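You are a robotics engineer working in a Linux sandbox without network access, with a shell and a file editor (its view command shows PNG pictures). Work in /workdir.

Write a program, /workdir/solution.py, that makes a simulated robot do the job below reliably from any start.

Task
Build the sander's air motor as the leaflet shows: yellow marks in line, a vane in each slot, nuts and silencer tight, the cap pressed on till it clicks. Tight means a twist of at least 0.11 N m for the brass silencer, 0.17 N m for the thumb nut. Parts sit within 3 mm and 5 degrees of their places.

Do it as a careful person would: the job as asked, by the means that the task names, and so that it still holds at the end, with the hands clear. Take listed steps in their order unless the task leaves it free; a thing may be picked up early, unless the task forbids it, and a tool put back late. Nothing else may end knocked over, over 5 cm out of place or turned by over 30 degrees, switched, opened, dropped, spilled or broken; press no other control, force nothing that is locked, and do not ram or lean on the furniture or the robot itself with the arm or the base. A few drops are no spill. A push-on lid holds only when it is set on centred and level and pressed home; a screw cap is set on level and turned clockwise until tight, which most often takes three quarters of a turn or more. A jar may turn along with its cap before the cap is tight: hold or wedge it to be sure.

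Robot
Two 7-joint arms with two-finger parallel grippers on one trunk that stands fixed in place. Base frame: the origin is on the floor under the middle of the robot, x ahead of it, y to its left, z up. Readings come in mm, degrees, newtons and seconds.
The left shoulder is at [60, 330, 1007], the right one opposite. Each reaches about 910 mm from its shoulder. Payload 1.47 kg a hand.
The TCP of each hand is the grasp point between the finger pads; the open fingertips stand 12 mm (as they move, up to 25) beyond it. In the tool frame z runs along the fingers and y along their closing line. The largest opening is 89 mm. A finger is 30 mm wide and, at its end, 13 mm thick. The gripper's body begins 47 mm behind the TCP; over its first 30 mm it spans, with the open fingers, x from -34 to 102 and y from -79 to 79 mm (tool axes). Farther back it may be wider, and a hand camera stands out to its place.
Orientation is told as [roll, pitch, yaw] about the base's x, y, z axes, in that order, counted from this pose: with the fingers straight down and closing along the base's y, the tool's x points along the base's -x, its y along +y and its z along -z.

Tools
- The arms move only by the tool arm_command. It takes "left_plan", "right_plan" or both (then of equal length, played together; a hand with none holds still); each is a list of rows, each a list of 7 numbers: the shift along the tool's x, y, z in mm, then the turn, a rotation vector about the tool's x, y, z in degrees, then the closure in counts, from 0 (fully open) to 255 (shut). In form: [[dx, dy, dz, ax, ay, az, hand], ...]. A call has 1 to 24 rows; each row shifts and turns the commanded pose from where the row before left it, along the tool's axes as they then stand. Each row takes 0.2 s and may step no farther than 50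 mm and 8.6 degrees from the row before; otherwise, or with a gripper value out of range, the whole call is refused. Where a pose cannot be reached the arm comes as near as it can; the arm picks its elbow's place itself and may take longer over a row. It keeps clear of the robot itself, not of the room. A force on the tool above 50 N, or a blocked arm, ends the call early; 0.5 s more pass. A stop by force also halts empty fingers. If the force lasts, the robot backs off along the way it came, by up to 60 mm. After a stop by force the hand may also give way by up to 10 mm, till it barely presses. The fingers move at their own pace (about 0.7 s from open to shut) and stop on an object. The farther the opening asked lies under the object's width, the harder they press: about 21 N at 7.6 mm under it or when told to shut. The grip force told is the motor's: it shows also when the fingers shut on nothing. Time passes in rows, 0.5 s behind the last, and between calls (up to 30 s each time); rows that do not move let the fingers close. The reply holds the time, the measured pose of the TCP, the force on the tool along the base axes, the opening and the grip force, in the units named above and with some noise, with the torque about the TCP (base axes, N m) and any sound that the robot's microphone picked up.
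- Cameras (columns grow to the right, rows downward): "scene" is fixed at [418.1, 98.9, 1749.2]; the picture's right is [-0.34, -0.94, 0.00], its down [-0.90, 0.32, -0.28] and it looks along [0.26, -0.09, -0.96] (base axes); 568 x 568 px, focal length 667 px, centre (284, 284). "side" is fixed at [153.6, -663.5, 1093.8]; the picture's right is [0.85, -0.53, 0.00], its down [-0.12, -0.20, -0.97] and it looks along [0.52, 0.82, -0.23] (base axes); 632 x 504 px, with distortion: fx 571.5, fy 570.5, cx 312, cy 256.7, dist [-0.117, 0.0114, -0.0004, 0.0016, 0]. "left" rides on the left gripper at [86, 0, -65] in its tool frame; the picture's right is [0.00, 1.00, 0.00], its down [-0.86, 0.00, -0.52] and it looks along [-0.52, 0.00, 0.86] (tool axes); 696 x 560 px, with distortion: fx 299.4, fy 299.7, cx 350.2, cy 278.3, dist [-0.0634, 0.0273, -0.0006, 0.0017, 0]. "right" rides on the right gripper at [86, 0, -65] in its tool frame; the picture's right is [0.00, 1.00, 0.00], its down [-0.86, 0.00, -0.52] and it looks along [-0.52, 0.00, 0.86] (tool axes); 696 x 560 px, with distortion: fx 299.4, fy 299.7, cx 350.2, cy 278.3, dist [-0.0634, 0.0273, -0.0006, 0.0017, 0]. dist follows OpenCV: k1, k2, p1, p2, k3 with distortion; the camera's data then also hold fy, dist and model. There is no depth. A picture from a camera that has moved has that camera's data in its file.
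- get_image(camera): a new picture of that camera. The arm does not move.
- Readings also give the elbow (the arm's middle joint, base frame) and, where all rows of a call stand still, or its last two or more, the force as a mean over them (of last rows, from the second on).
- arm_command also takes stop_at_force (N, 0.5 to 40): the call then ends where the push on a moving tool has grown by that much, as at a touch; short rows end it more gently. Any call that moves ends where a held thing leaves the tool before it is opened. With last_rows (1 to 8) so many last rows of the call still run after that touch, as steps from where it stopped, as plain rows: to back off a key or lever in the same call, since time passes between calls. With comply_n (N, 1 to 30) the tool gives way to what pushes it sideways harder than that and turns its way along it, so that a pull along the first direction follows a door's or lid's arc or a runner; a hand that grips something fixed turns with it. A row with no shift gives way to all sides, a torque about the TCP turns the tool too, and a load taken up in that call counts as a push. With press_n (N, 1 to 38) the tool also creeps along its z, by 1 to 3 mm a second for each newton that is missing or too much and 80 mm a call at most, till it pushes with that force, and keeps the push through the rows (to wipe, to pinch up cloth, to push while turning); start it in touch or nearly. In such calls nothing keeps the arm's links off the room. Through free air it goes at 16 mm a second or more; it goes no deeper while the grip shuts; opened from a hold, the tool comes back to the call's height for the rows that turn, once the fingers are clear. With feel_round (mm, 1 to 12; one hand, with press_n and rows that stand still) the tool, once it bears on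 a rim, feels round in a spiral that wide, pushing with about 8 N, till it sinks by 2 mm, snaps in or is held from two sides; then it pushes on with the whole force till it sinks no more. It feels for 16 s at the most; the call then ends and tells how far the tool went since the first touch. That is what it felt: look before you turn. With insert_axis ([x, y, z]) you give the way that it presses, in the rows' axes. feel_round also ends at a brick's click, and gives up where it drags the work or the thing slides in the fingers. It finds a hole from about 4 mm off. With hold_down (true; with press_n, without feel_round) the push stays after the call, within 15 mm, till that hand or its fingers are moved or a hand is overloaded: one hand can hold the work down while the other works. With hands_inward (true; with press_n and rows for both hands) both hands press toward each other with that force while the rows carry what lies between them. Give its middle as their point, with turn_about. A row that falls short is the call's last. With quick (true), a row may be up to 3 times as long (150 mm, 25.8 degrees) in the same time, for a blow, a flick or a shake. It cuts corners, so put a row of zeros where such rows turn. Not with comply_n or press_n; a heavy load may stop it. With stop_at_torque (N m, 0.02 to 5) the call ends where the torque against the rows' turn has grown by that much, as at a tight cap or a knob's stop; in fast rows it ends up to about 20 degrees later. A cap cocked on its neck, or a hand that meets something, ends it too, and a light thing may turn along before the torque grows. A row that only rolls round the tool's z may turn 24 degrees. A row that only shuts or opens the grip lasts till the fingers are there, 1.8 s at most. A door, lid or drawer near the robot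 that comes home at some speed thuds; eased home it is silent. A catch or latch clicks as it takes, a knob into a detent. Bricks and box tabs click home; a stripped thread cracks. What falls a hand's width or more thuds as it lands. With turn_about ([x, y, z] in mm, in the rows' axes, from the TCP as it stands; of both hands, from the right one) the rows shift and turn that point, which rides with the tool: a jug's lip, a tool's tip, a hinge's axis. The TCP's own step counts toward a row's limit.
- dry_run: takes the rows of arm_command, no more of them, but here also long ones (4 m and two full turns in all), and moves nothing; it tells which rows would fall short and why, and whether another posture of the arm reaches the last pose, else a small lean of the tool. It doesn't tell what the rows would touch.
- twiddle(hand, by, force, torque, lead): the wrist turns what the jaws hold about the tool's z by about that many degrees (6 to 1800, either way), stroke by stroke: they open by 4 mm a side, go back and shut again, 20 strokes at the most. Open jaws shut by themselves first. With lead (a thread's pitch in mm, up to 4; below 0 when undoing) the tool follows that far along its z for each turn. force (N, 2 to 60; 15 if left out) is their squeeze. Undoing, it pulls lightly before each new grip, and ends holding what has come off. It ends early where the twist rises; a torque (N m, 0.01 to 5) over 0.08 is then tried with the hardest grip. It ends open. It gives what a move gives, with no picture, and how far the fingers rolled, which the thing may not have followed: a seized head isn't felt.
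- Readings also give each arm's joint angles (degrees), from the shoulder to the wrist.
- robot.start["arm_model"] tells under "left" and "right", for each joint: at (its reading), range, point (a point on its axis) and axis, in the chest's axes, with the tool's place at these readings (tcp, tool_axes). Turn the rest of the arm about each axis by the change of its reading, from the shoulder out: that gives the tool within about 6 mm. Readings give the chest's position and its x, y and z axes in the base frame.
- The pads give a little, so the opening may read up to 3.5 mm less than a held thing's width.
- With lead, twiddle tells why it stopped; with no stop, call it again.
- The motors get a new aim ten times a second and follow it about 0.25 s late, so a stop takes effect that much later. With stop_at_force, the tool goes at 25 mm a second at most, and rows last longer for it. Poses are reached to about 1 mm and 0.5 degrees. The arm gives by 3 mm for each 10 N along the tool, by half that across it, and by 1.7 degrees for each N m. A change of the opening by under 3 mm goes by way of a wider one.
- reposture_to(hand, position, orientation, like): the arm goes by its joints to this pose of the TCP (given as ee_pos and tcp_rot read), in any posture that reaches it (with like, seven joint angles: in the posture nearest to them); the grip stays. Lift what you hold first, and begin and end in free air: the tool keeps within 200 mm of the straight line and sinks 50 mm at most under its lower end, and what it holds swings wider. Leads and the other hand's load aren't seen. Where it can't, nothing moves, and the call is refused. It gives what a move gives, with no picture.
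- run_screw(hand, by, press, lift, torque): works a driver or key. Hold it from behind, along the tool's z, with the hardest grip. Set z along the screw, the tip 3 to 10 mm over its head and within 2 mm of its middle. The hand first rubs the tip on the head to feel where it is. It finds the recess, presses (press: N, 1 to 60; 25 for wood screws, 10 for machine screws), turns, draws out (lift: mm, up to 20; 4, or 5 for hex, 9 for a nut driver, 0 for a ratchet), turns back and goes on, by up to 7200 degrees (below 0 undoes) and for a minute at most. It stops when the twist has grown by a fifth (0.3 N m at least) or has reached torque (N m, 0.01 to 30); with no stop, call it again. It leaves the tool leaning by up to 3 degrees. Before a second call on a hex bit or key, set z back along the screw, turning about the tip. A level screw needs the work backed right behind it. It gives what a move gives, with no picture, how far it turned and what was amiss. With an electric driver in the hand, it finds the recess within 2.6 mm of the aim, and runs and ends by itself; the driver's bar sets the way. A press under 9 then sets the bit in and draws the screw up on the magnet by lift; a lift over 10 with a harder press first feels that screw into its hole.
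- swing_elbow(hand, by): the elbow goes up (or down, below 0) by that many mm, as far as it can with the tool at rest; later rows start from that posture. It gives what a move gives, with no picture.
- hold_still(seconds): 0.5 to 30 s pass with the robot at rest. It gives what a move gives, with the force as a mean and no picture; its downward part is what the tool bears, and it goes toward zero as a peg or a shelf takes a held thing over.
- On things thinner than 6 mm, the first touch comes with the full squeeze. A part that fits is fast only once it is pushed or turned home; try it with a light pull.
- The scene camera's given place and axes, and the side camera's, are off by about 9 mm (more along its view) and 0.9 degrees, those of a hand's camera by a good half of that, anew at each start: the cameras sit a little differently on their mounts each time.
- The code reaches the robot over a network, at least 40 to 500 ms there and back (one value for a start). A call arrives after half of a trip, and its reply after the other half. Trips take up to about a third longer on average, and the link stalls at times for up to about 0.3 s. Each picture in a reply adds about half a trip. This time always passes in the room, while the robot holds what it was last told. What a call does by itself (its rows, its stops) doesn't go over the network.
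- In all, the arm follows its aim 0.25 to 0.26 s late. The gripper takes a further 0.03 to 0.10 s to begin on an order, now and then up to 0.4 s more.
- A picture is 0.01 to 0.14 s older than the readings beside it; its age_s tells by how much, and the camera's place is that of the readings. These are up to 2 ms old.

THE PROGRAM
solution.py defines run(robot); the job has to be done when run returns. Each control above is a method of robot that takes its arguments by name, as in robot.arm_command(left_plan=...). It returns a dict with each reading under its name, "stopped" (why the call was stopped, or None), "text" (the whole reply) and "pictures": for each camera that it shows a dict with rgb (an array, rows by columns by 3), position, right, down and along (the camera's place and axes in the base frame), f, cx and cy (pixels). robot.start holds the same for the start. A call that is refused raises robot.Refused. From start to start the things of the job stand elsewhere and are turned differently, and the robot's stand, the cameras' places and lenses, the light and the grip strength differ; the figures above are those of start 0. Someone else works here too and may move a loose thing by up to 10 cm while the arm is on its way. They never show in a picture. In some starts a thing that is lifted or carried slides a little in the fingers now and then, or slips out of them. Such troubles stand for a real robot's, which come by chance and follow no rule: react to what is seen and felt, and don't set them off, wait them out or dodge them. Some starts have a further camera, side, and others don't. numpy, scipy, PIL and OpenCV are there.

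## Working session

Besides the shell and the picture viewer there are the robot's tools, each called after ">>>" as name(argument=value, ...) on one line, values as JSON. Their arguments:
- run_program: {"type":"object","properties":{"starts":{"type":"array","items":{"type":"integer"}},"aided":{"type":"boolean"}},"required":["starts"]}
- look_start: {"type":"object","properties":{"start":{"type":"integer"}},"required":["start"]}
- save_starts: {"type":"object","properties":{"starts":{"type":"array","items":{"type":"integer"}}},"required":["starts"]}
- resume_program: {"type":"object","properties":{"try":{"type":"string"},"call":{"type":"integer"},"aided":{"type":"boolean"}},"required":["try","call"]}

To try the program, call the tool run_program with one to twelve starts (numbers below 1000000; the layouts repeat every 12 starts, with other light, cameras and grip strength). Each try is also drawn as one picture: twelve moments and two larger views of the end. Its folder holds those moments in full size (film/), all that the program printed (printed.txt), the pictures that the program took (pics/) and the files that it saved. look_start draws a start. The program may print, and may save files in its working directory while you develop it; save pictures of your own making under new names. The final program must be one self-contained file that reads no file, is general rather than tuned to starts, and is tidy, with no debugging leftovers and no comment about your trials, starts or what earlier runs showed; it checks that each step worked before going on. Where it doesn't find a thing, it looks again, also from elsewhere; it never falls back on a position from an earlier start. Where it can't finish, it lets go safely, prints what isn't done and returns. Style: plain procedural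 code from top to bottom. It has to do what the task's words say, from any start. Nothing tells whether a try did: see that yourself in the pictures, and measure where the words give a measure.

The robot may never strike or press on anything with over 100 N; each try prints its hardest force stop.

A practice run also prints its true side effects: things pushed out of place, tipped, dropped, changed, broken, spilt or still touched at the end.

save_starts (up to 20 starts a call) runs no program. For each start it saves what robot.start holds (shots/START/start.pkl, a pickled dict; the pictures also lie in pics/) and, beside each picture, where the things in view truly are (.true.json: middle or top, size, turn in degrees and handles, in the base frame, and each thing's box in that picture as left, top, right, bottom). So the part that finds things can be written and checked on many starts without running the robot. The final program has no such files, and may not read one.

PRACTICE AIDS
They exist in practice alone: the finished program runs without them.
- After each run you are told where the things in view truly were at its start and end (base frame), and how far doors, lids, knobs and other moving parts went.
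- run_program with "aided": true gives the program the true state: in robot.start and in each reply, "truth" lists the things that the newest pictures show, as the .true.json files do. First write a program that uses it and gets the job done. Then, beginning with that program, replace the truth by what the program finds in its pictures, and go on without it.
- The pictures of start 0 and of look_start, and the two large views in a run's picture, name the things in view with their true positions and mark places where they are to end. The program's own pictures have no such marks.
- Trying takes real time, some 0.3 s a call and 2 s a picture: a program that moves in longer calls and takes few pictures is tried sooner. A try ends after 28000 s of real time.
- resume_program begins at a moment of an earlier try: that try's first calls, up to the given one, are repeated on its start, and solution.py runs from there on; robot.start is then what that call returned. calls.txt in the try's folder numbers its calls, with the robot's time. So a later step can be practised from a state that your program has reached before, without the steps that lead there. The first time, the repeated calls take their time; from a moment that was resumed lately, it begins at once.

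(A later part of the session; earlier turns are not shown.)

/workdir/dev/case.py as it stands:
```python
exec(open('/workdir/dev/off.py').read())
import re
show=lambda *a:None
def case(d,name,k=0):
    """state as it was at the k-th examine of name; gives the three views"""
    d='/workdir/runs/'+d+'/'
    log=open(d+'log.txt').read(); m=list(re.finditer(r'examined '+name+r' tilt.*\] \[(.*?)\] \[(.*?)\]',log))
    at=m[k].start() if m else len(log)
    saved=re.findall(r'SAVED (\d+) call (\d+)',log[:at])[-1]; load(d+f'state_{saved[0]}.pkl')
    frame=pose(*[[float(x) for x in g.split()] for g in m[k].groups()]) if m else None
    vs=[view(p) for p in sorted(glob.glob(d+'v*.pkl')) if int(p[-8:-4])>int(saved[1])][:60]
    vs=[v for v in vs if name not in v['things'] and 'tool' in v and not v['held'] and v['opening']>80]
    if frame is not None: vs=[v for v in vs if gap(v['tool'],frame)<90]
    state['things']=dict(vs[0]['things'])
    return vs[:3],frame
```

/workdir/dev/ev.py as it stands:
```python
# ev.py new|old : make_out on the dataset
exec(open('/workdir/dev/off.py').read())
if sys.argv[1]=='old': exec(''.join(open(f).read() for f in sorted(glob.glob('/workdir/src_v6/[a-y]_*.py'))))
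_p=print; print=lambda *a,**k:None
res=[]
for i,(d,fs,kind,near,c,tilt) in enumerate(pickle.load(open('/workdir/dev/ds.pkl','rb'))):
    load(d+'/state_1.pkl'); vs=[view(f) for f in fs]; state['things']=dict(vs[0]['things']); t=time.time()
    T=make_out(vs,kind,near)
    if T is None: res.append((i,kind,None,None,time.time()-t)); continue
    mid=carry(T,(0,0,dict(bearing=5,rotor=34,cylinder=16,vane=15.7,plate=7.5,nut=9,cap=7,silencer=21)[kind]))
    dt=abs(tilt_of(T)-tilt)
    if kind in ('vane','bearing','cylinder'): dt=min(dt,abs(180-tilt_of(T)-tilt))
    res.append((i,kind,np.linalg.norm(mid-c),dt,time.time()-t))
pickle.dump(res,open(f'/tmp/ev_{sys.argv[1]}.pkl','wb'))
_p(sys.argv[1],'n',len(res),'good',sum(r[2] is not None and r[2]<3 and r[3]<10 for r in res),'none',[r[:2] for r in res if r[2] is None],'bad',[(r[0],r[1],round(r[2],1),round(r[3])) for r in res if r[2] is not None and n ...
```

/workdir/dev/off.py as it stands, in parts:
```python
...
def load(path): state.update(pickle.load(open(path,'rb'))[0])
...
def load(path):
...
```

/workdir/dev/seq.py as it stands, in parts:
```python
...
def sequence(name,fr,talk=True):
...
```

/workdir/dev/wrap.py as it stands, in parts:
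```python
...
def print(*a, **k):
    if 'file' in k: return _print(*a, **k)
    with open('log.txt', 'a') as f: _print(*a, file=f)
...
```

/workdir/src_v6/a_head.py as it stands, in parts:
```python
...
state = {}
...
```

```bash
cd /workdir && export OMP_NUM_THREADS=1; awk '$1>=262 && $1<=266 || $1>=277 && $1<=283' runs/031_start114/trace.txt | sed -E 's/ J \[[^]]*\]//; s/arm_com //' | cut -c1-170; python3 - <<'E'
import pickle
ds=pickle.load(open('/workdir/dev/ds.pkl','rb'))
for i in (105,110,121): print(ds[i][0][-12:],ds[i][1][0][-8:],ds[i][2:])
E
```

```text
262 782.6 l 7 {'stop_at_force': 6} [619.5, 336.5, 775.9] [0.3, 60.0, 89.0] F [-0.1, 0.7, 0.3] T [0.04, -0.01, -0.01] w 48.3 0.0 
263 784.2 l 1  [619.5, 336.5, 776.2] [0.3, 60.0, 89.0] F [-1.5, -0.1, 3.1] T [0.0, 0.06, 0.03] w 40.0 20.9 
264 786.4 l 3  [619.2, 335.6, 806.1] [0.2, 59.9, 88.9] F [1.0, 0.1, -0.1] T [0.02, -0.01, 0.02] w 0.0 16.7 stopped in row 3 (left hand): the held thing left the tool; the
265 787.3 l 1  [619.2, 335.6, 806.1] [0.2, 59.9, 88.9] F [0.4, 0.8, 0.3] T [0.01, -0.01, 0.01] w 0.0 17.2 
266 790.8 l 14  [400.2, 469.9, 997.6] [-0.1, 0.0, 119.9] F [0.2, -1.5, -0.5] T [0.01, -0.03, -0.02] w 0.0 16.9 
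277 821.6 l 1  [618.1, 338.2, 776.7] [-0.1, 60.0, 90.2] F [-0.3, -0.8, -0.6] T [-0.01, -0.02, 0.0] w 39.7 20.8 
278 822.9 l 3  [618.2, 338.7, 805.7] [0.0, 60.0, 90.3] F [-0.1, -0.1, -3.6] T [0.04, -0.04, -0.01] w 39.7 21.2 
279 828.4 l 24  [663.3, 60.4, 837.9] [-0.1, -29.9, -0.1] F [-1.1, -0.9, -2.8] T [-0.01, -0.02, 0.01] w 39.7 21.3 
281 829.6 l 1  [663.2, 60.5, 838.3] [0.0, -29.8, -0.1] F [-0.1, -0.1, -2.3] T [-0.03, 0.07, 0.03] w 39.7 21.2 
282 833.5 l 15 {'stop_at_force': 7.0} [663.3, 60.2, 808.5] [0.0, -29.8, -0.1] F [0.0, -0.5, -2.8] T [0.02, 0.09, 0.02] w 39.7 20.3 stopped in row 15 (left hand): the forc
s/028_start4 0217.pkl ('vane', array([680.78783355,  56.91026226, 740.        ]), array([692.,  47., 794.]), 0)
s/028_start6 0157.pkl ('vane', array([ 551.71552674, -129.6249272 ,  740.        ]), array([ 547., -123.,  764.]), 0)
s/028_start8 0237.pkl ('vane', array([ 607.251199  , -290.97629432,  740.        ]), array([ 597., -279.,  764.]), 0)
```

```bash
cd /workdir && export OMP_NUM_THREADS=1
(for n in silencer "nut 1" cylinder; do python3 dev/mc2.py "$n" 4; done > /tmp/mcA.txt 2>&1 &) ; for n in "vane 3" "bearing 2" plate cap; do timeout 500 python3 dev/mc2.py "$n" 3 2>&1 | tail -3; done > /tmp/mcB.txt & sleep 560; cat /tmp/mcA.txt /tmp/mcB.txt
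```

```text
114 X [908.  95.] 880 101 | 116 X [845. 135.] 809 101 | 120 X [917.  70.] 895 101 | 121 ddddddX [807. 114.] 777 101 | 
 silencer {'F': 24, 'dssF': 2, 'sF': 4, 'ssF': 10, 'X': 3, 'dF': 3, 'ddddddX': 1, 'dsF': 1}
121 ddddddX [ 788. -171.] 745 54 | 
 nut 1 {'F': 30, 'sF': 8, 'dF': 2, 'dsF': 2, 'ssF': 5, 'ddddddX': 1}
112 ddddddX [570. 173.] 534 90 | 112 ddddddX [647. 241.] 593 90 | 113 ddddddX [632. 199.] 587 90 | 113 ddddddX [704. 221.] 653 90 | 114 ddddddX [631. 220.] 582 90 | 115 ddddddX [709. 242.] 654 90 | 115 ddddddX [708. 277.] 650 90 | 115 ddddddX [736. 254.] 681 90 | 116 ddddddX [654. 241.] 600 90 | 116 ddddddX [697. 206.] 649 90 | 116 ddddddX [671. 208.] 623 90 | 117 ddddddX [678. 274.] 621 90 | 117 ddddddX [702. 198.] 656 90 | 118 ddddddX [674. 244.] 620 90 | 118 ddddddX [609. 212.] 561 90 | 118 ddddddX [643. 263.] 587 90 | 119 ddddddX [655. 190.] 611 90 | 119 ddddddX [623. 217.] 574 90 | 119 ddddddX [561. 123.] 542 90 | 120 ddddddX [665. 288.] 607 90 | 120 ddddddX [711. 279.] 653 90 | 121 ddddddX [666. 218.] 617 90 | 122 ddddddX [730. 342.] 670 90 | 122 ddddddX [724. 193.] 678 90 | 122 ddddddX [752. 297.] 693 90 | 123 ddddddX [586. 267.] 530 90 | 123 ddddddX [718. 167.] 678 90 | 123 ddddddX [650. 294.] 592 90 | 
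 cylinder {'ddddddX': 28, 'F': 19, 'dF': 1}
114 ssssssX [514. -11.] 555 90 | 115 ssssssX [603. -44.] 613 90 | 116 X [ 610. -104.] 595 90 | 116 ssssssX [ 632. -146.] 601 90 | 119 ssssssX [604. -80.] 599 90 | 121 ssssssX [ 593. -160.] 559 90 | 121 ssssssX [ 572. -150.] 543 90 | 122 ssssssX [ 628. -128.] 603 90 | 122 ssssssX [ 547. -186.] 507 90 | 123 ssssssX [672. -91.] 657 90 | 
 vane 3 {'F': 15, 'sF': 9, 'ssssssX': 9, 'X': 1, 'dsF': 1, 'dF': 1}

 bearing 2 {'ssF': 12, 'sF': 3, 'F': 20, 'off': 1}

 plate {'sF': 8, 'F': 17, 'dF': 3, 'ssF': 4, 'dsF': 4}

 cap {'F': 25, 'sF': 8, 'ssF': 3}
```

```bash
cd /workdir && export OMP_NUM_THREADS=1; cat > dev/r6.py <<'E'
__name__='x'
exec(open('/workdir/dev/seq.py').read())
fails=pickle.load(open('/tmp/fails_vane.pkl','rb'))
for s,T,things,res in fails[:2]:
    load(f'/workdir/runs/031_start{s}/state_2.pkl'); state['things']=things; print(s,res,T[:3,:3].round(1).tolist())
    sequence('vane 3',T)
E
python3 dev/r6.py | cut -c1-120
```

```text
114 ssssssX [[0.6, -0.0, 0.8], [0.8, 0.0, -0.6], [0.0, 1.0, 0.0]]
   right w 11.8 cost 57 lean 55 -> 35 tilt 180 fall 0.0 at [ 500. -265.  771.] 1.1
   right w 11.8 cost 8 lean 0 -> 0 tilt 180 fall 0.0 at [ 500. -265.  771.] 1.3
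   right w 11.8 cost 8 lean 0 -> 0 tilt 180 fall 0.0 at [ 500. -265.  771.] 1.3
   right w 11.8 cost 8 lean 0 -> 0 tilt 180 fall 0.0 at [ 500. -265.  771.] 1.3
   right w 11.8 cost 8 lean 0 -> 0 tilt 180 fall 0.0 at [ 500. -265.  771.] 1.3
   right w 11.8 cost 8 lean 0 -> 0 tilt 180 fall 0.0 at [ 500. -265.  771.] 1.3
115 ssssssX [[0.7, -0.0, 0.7], [0.7, 0.0, -0.7], [0.0, 1.0, 0.0]]
   right w 11.8 cost 75 lean 65 -> 25 tilt 180 fall 0.0 at [515. -10. 771.] 0.9
   right w 11.8 cost 8 lean 0 -> 0 tilt 180 fall 0.0 at [515. -10. 771.] 1.3
   right w 11.8 cost 8 lean 0 -> 0 tilt 180 fall 0.0 at [515. -10. 771.] 1.5
   right w 11.8 cost 8 lean 0 -> 0 tilt 180 fall 0.0 at [515. -10. 771.] 1.5
   right w 11.8 cost 8 lean 0 -> 0 tilt 180 fall 0.0 at [515. -10. 771.] 1.3
   right w 11.8 cost 8 lean 0 -> 0 tilt 180 fall 0.0 at [515. -10. 771.] 1.3
```

```bash
cd /workdir; wc -l src/*.py; cat dev/mk.sh
```

```text
   96 src/a_head.py
  175 src/b_spot.py
  295 src/c_fit.py
  151 src/c_stray.py
  335 src/d_move.py
  379 src/e_grasp.py
  319 src/f_handle.py
  245 src/g_steps.py
 1995 total
#!/bin/bash
# mk.sh [resume pickle] [list of step numbers] [chaos dict]
cd /workdir && (cat src/[a-y]_*.py dev/wrap.py; echo "RESUME, ONLY, CHAOS = '$1', ${2:-None}, ${3:-dict()}"; cat dev/full.py) > solution.py && python3 -m py_compile solution.py
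```

```bash
cd /workdir; cat src/a_head.py src/b_spot.py
```

```text
"""Builds the sander's air motor: bearing, rotor, cylinder, five vanes, end plate,
bearing, two thumb nuts, dust cap and silencer, in the leaflet's order.

Lengths are in mm, angles in degrees, forces in N. A pose is a 4 x 4 matrix. A part's
own frame has its origin in the middle of its foot and z up.
"""
import contextlib

import cv2
import numpy as np
from scipy.spatial.transform import Rotation

HANDS = ("left", "right")
OTHER = {"left": "right", "right": "left"}
SIDE = {"left": 1, "right": -1}

# The housing's frame lies in its top face, on the motor's axis; the yellow mark is at -x.
BENCH_Z = 740.0
HOUSING_HEIGHT = 38.0
STUD_Y = (45.0, -45.0)
STUD_TOP = 51.0
PORT_Y = -93.8
ROTOR_Z, PLATE_Z, NUT_Z, CAP_Z, SILENCER_Z = -21.8, 32.0, 42.0, 42.0, -7.0  # the feet of seated parts
NUT_PITCH, SILENCER_PITCH = 1.0, 1.34
THREAD_START = 6.3  # how high over its seat a nut or the silencer rests before it is turned
NUT_TORQUE, SILENCER_TORQUE = 0.24, 0.17  # N m, with a margin over the 0.17 and 0.11 that count as tight
VANE_PITCH = 38.3
ATTEMPTS = 8  # at each step
SEEN = 0.42  # the share of a part's edges that must show where it is believed to be

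# What the program knows about the robot and the room; filled in as it goes.
state = {}


class Trouble(Exception):
    """A step cannot be done."""


class Mishap(Trouble):
    """An attempt at a step went wrong; another one may work."""


# ---------------------------------------------------------------- poses

def pose(place=(0, 0, 0), turn=(0, 0, 0)):
    """The pose with this origin and this rotation vector."""
    result = np.eye(4)
    result[:3, :3] = Rotation.from_rotvec(turn, degrees=True).as_matrix()
    result[:3, 3] = place
    return result


def upright(place, yaw=0.0):
    return pose(place, (0, 0, yaw))


def raised(frame, height):
    return pose((0, 0, height)) @ frame


def inverse(frame):
    return np.linalg.inv(frame)


def carry(frame, points):
    """Points of a frame, told in the frame that it stands in."""
    return np.asarray(points, float) @ frame[:3, :3].T + frame[:3, 3]


def turn_of(frame):
    return Rotation.from_matrix(frame[:3, :3]).as_rotvec(degrees=True)


def yaw_of(frame):
    return np.degrees(np.arctan2(frame[1, 0] - frame[0, 1], frame[0, 0] + frame[1, 1]))


def tilt_of(frame):
    return np.degrees(np.arccos(np.clip(frame[..., 2, 2], -1, 1)))


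def stands(frame):
    return tilt_of(frame) < 8


def gap(a, b):
    """The distance between two poses, seen from above."""
    return np.linalg.norm(a[..., :2, 3] - b[..., :2, 3], axis=-1)


def wrap(angle, period=360.0):
    return (angle + period / 2) % period - period / 2


FINGERS_DOWN = pose(turn=(0, 180, 0))


# ---------------------------------------------------------------- pictures

def camera_pose(picture):
    result = np.eye(4)
    result[:3] = np.transpose([picture[key] for key in ("right", "down", "along", "position")])
    result[:3, :3] = Rotation.from_matrix(result[:3, :3]).as_matrix()
    return result


def pixels(view, points):
    """Where points of the base frame lie in a view."""
    local = (points - view["eye"][:3, 3]) @ view["eye"][:3, :3]
    depth = np.maximum(local[..., 2], 1.0)
    x, y = np.clip(local[..., 0] / depth, -2, 2), np.clip(local[..., 1] / depth, -2, 2)
    k1, k2, p1, p2, k3 = view.get("dist", np.zeros(5))
    r = x * x + y * y
    scale = 1 + r * (k1 + r * (k2 + r * k3))
    u = x * scale + 2 * p1 * x * y + p2 * (r + 2 * x * x)
    v = y * scale + 2 * p2 * x * y + p1 * (r + 2 * y * y)
    return np.stack([view["f"] * u + view["cx"], view.get("fy", view["f"]) * v + view["cy"]], -1)


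def colours(view, places, method=cv2.INTER_LINEAR):
    """A view's colours at a two-dimensional array of pixel places."""
    return cv2.remap(view["image"], places.astype(np.float32), None, method)


def from_above(view, xs, ys, z):
    """The level plane at height z as a view shows it; rows run along x, columns along y."""
    x, y = np.meshgrid(xs, ys, indexing="ij")
    return colours(view, pixels(view, np.stack([x, y, np.full_like(x, z)], -1)))


def white_balance(view):
    """Channel gains that give the bench mat, which fills most of a view, its true green."""
    found = from_above(view, np.arange(500, 850, 5.0), np.arange(-350, 350, 5.0), BENCH_Z).reshape(-1, 3)
    found = found[found.sum(1) > 120]
    return (np.array([102, 120, 106.5]) / np.median(found, 0)).astype(np.float32)


def ramp(value, zero, one):
    return np.clip((value - zero) / (one - zero), 0, 1)


def materials(image):
    """How much each pixel looks like each material, from 0 to 1."""
    level = np.log(np.maximum(image, 0) + 6)
    red, blue = level[..., 0] - level[..., 1], level[..., 2] - level[..., 1]
    light = level.mean(-1) - np.log(115.0)
    seen = ramp(light, -2.4, -1.8)
    grey = ramp(np.hypot(red, blue + 0.01), 0.14, 0.07)
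    return {
        "mat": ramp(np.hypot(red + 0.16, blue + 0.11), 0.14, 0.07) * ramp(light, -1.2, -0.8),
        "grey": grey * ramp(light, -0.9, -0.5),
        "steel": ramp(np.hypot(red, blue), 0.13, 0.07) * ramp(light, -1.7, -1.3),
        "white": grey * ramp(light, -0.2, 0.1),
        "dark": ramp(light, -0.15, -0.5) * ramp(np.hypot(red, blue), 0.5, 0.3) * ramp(light, -2.9, -2.7),
        "red": ramp(red, 0.5, 0.75) * ramp(blue, -0.45, -0.3) * seen,
        "reddish": ramp(red, 0.02, 0.2) * ramp(red + 0.8 * blue, -0.02, 0.1) * seen,
        "brown": (ramp(red, 0.05, 0.2) * ramp(blue + 0.2 * red, 0, -0.08) * ramp(blue + 1.2 * red, -0.25, -0.12)
                  * ramp(light, -1.5, -1.1)),
        "brass": ramp(blue, -0.25, -0.45) * ramp(red, 0.7, 0.5) * ramp(red, -0.05, 0.05) * seen,
        "blue": ramp(blue, 0.2, 0.4) * seen,
    }


# ---------------------------------------------------------------- finding things by colour

def circle(radius, centre=(0, 0), count=24):
    angle = np.arange(count) * 2 * np.pi / count
    return np.stack([np.cos(angle), np.sin(angle)], 1) * radius + centre


def disc(radius, centre=(0, 0)):
    return np.vstack([circle(radius, centre, 12), circle(radius / 2, centre, 6)])


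def box(half_x, half_y, centre=(0, 0), count=10):
    s = np.linspace(-1, 1, count)
    one = np.ones(count)
    sides = [(s, one), (s, -one), (one, s), (-one, s)]
    return np.vstack([np.stack(side, 1) for side in sides]) * (half_x, half_y) + centre


def flange(grow=0.0):
    """Points and outward normals round the outline of the cylinder and the end plate."""
    slope = np.degrees(np.arcsin((29.35 - 9.85) / 45))
    points, normals = [], []
    for angle, share in [(7, 0), (19, 0), (45, 1), (75, 1)] + [(slope, s) for s in np.arange(0.08, 1, 0.14)]:
        normal = np.array([np.cos(np.radians(angle)), np.sin(np.radians(angle))])
        point = normal * (29.35 - 19.5 * share + grow) + (0, 45 * share)
        for mirror in ((1, 1), (-1, 1), (1, -1), (-1, -1)):
            points.append(point * mirror)
            normals.append(normal * mirror)
    return np.array(points), np.array(normals)


def pattern(kind):
    """A thing seen from above: its height, its period in yaw and its patches of material."""
    if kind == "bearing":
        return 10, 0, [("reddish", circle(11)), ("mat", circle(22)), ("not red", disc(4))]
    if kind == "cap":
        return 13, 0, [("red", disc(19)), ("mat", circle(29))]
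    if kind == "nut":
        return 15, 0, [("brass", disc(9)[:12]), ("mat", circle(19))]
    if kind == "cylinder":
        return 32, 360, [("blue", flange(-3)[0]), ("not blue", flange(7)[0]),
                         ("marked", disc(2, (-25.5, 0)))]
    if kind == "plate":
        return 10, 180, [("grey", flange(-3)[0]), ("mat", flange(6)[0])]
    if kind == "housing":
        return HOUSING_HEIGHT, 360, [("dark", box(29, 81, (0, -26))), ("not dark", box(42, 96, (0, -26))),
                                     ("marked", disc(2, (-32, 0)))]
    if kind == "vane block":
        return 20, 180, [("white", box(19, 95, count=20)), ("mat", box(31, 107, count=20))]
    return 32, 360, [("grey", box(27, 55)), ("not white", box(40, 68)), ("brass", disc(7, (0, -34)))]


def spot(view, kind, near=None, within=600.0, count=1):
    """The best matches for a thing in a view, as (score, pose), the best one first."""
    height, period, patches = pattern(kind)
    step, rim = 1.5, 90
    low, high = np.array([440.0, -480.0]), np.array([1000.0, 480.0])
    if near is not None:
        low, high = near[:2, 3] - within, near[:2, 3] + within
    xs, ys = (np.arange(a - rim * step, b + rim * step, step) for a, b in zip(low, high))
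    maps = materials(from_above(view, xs, ys, state["bench"] + height))
    maps["marked"] = 0.3 + 0.7 * maps["brass"]
    layers = [1 - maps[name[4:]] if name.startswith("not ") else maps[name] for name, _ in patches]
    layers = [cv2.GaussianBlur(layer, (0, 0), 0.7).ravel() for layer in layers]

    def best_of(rows, columns, yaws):
        scores = np.ones((len(rows), len(yaws)))
        for index, yaw in enumerate(yaws):
            live = np.arange(len(rows))
            for layer, (_, points) in zip(layers, patches):
                cells = np.rint(points @ upright((0, 0, 0), yaw)[:2, :2].T / step).astype(int)
                places = (rows * len(ys) + columns)[live, None] + cells @ (len(ys), 1)
                scores[live, index] *= layer[places].mean(1)
                live = live[scores[live, index] > 0.25]
        return scores.max(1), yaws[scores.argmax(1)]

    stride = 3 if period else 1
    rows, columns = (a.ravel() for a in np.mgrid[rim:len(xs) - rim:stride, rim:len(ys) - rim:stride])
    promise = cv2.blur(layers[0].reshape(len(xs), -1), (25, 25))[rows, columns] + 1e-6
    keep = promise >= min(0.05, promise.max())
    rows, columns = rows[keep], columns[keep]
    scores, yaws = best_of(rows, columns, np.arange(0, max(period, 1), 7.5))
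    scores[scores <= 0.25] = 0
    found = []
    for _ in range(count):
        at = scores.argmax()
        near_rows, near_columns = (a.ravel() for a in np.mgrid[-4:5, -4:5])
        near_rows = np.clip(near_rows + rows[at], rim, len(xs) - rim - 1)
        near_columns = np.clip(near_columns + columns[at], rim, len(ys) - rim - 1)
        fine, fine_yaws = best_of(near_rows, near_columns, yaws[at] + np.arange(-9, 10, 1.5) * (period > 0))
        top = fine >= 0.97 * fine.max()
        place = (xs[near_rows[top]].mean(), ys[near_columns[top]].mean(), state["bench"])
        found.append((fine.max() * (scores[at] > 0), upright(place, wrap(fine_yaws[top].mean(), period or 1))))
        scores[np.hypot(rows - rows[at], columns - columns[at]) * step < 24] = 0
    return sorted(found, key=lambda match: -match[0])


def spot_leaflet(view):
    """The middle of the leaflet's foot, which is the longest straight edge with mat before it and paper behind."""
    x, y = np.meshgrid(np.arange(-150, 150, 1.5), np.arange(-600, 600, 4.0), indexing="ij")
    points, options = np.stack([x, y, 0 * x], -1), []
    for yaw in np.arange(-15, 15.1, 0.5):
        frame = upright((900, 0, state["bench"]), yaw)
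        image = colours(view, pixels(view, carry(frame, points)))
        edge = cv2.blur((image[2:] - image[:-2]).mean(-1) * materials(image[:-2])["mat"], (105, 1))
        row, column = np.unravel_index(edge.argmax(), edge.shape)
        options.append((edge.max(), frame @ pose(points[row + 1, column])))
    return max(options, key=lambda option: option[0])[1]
```

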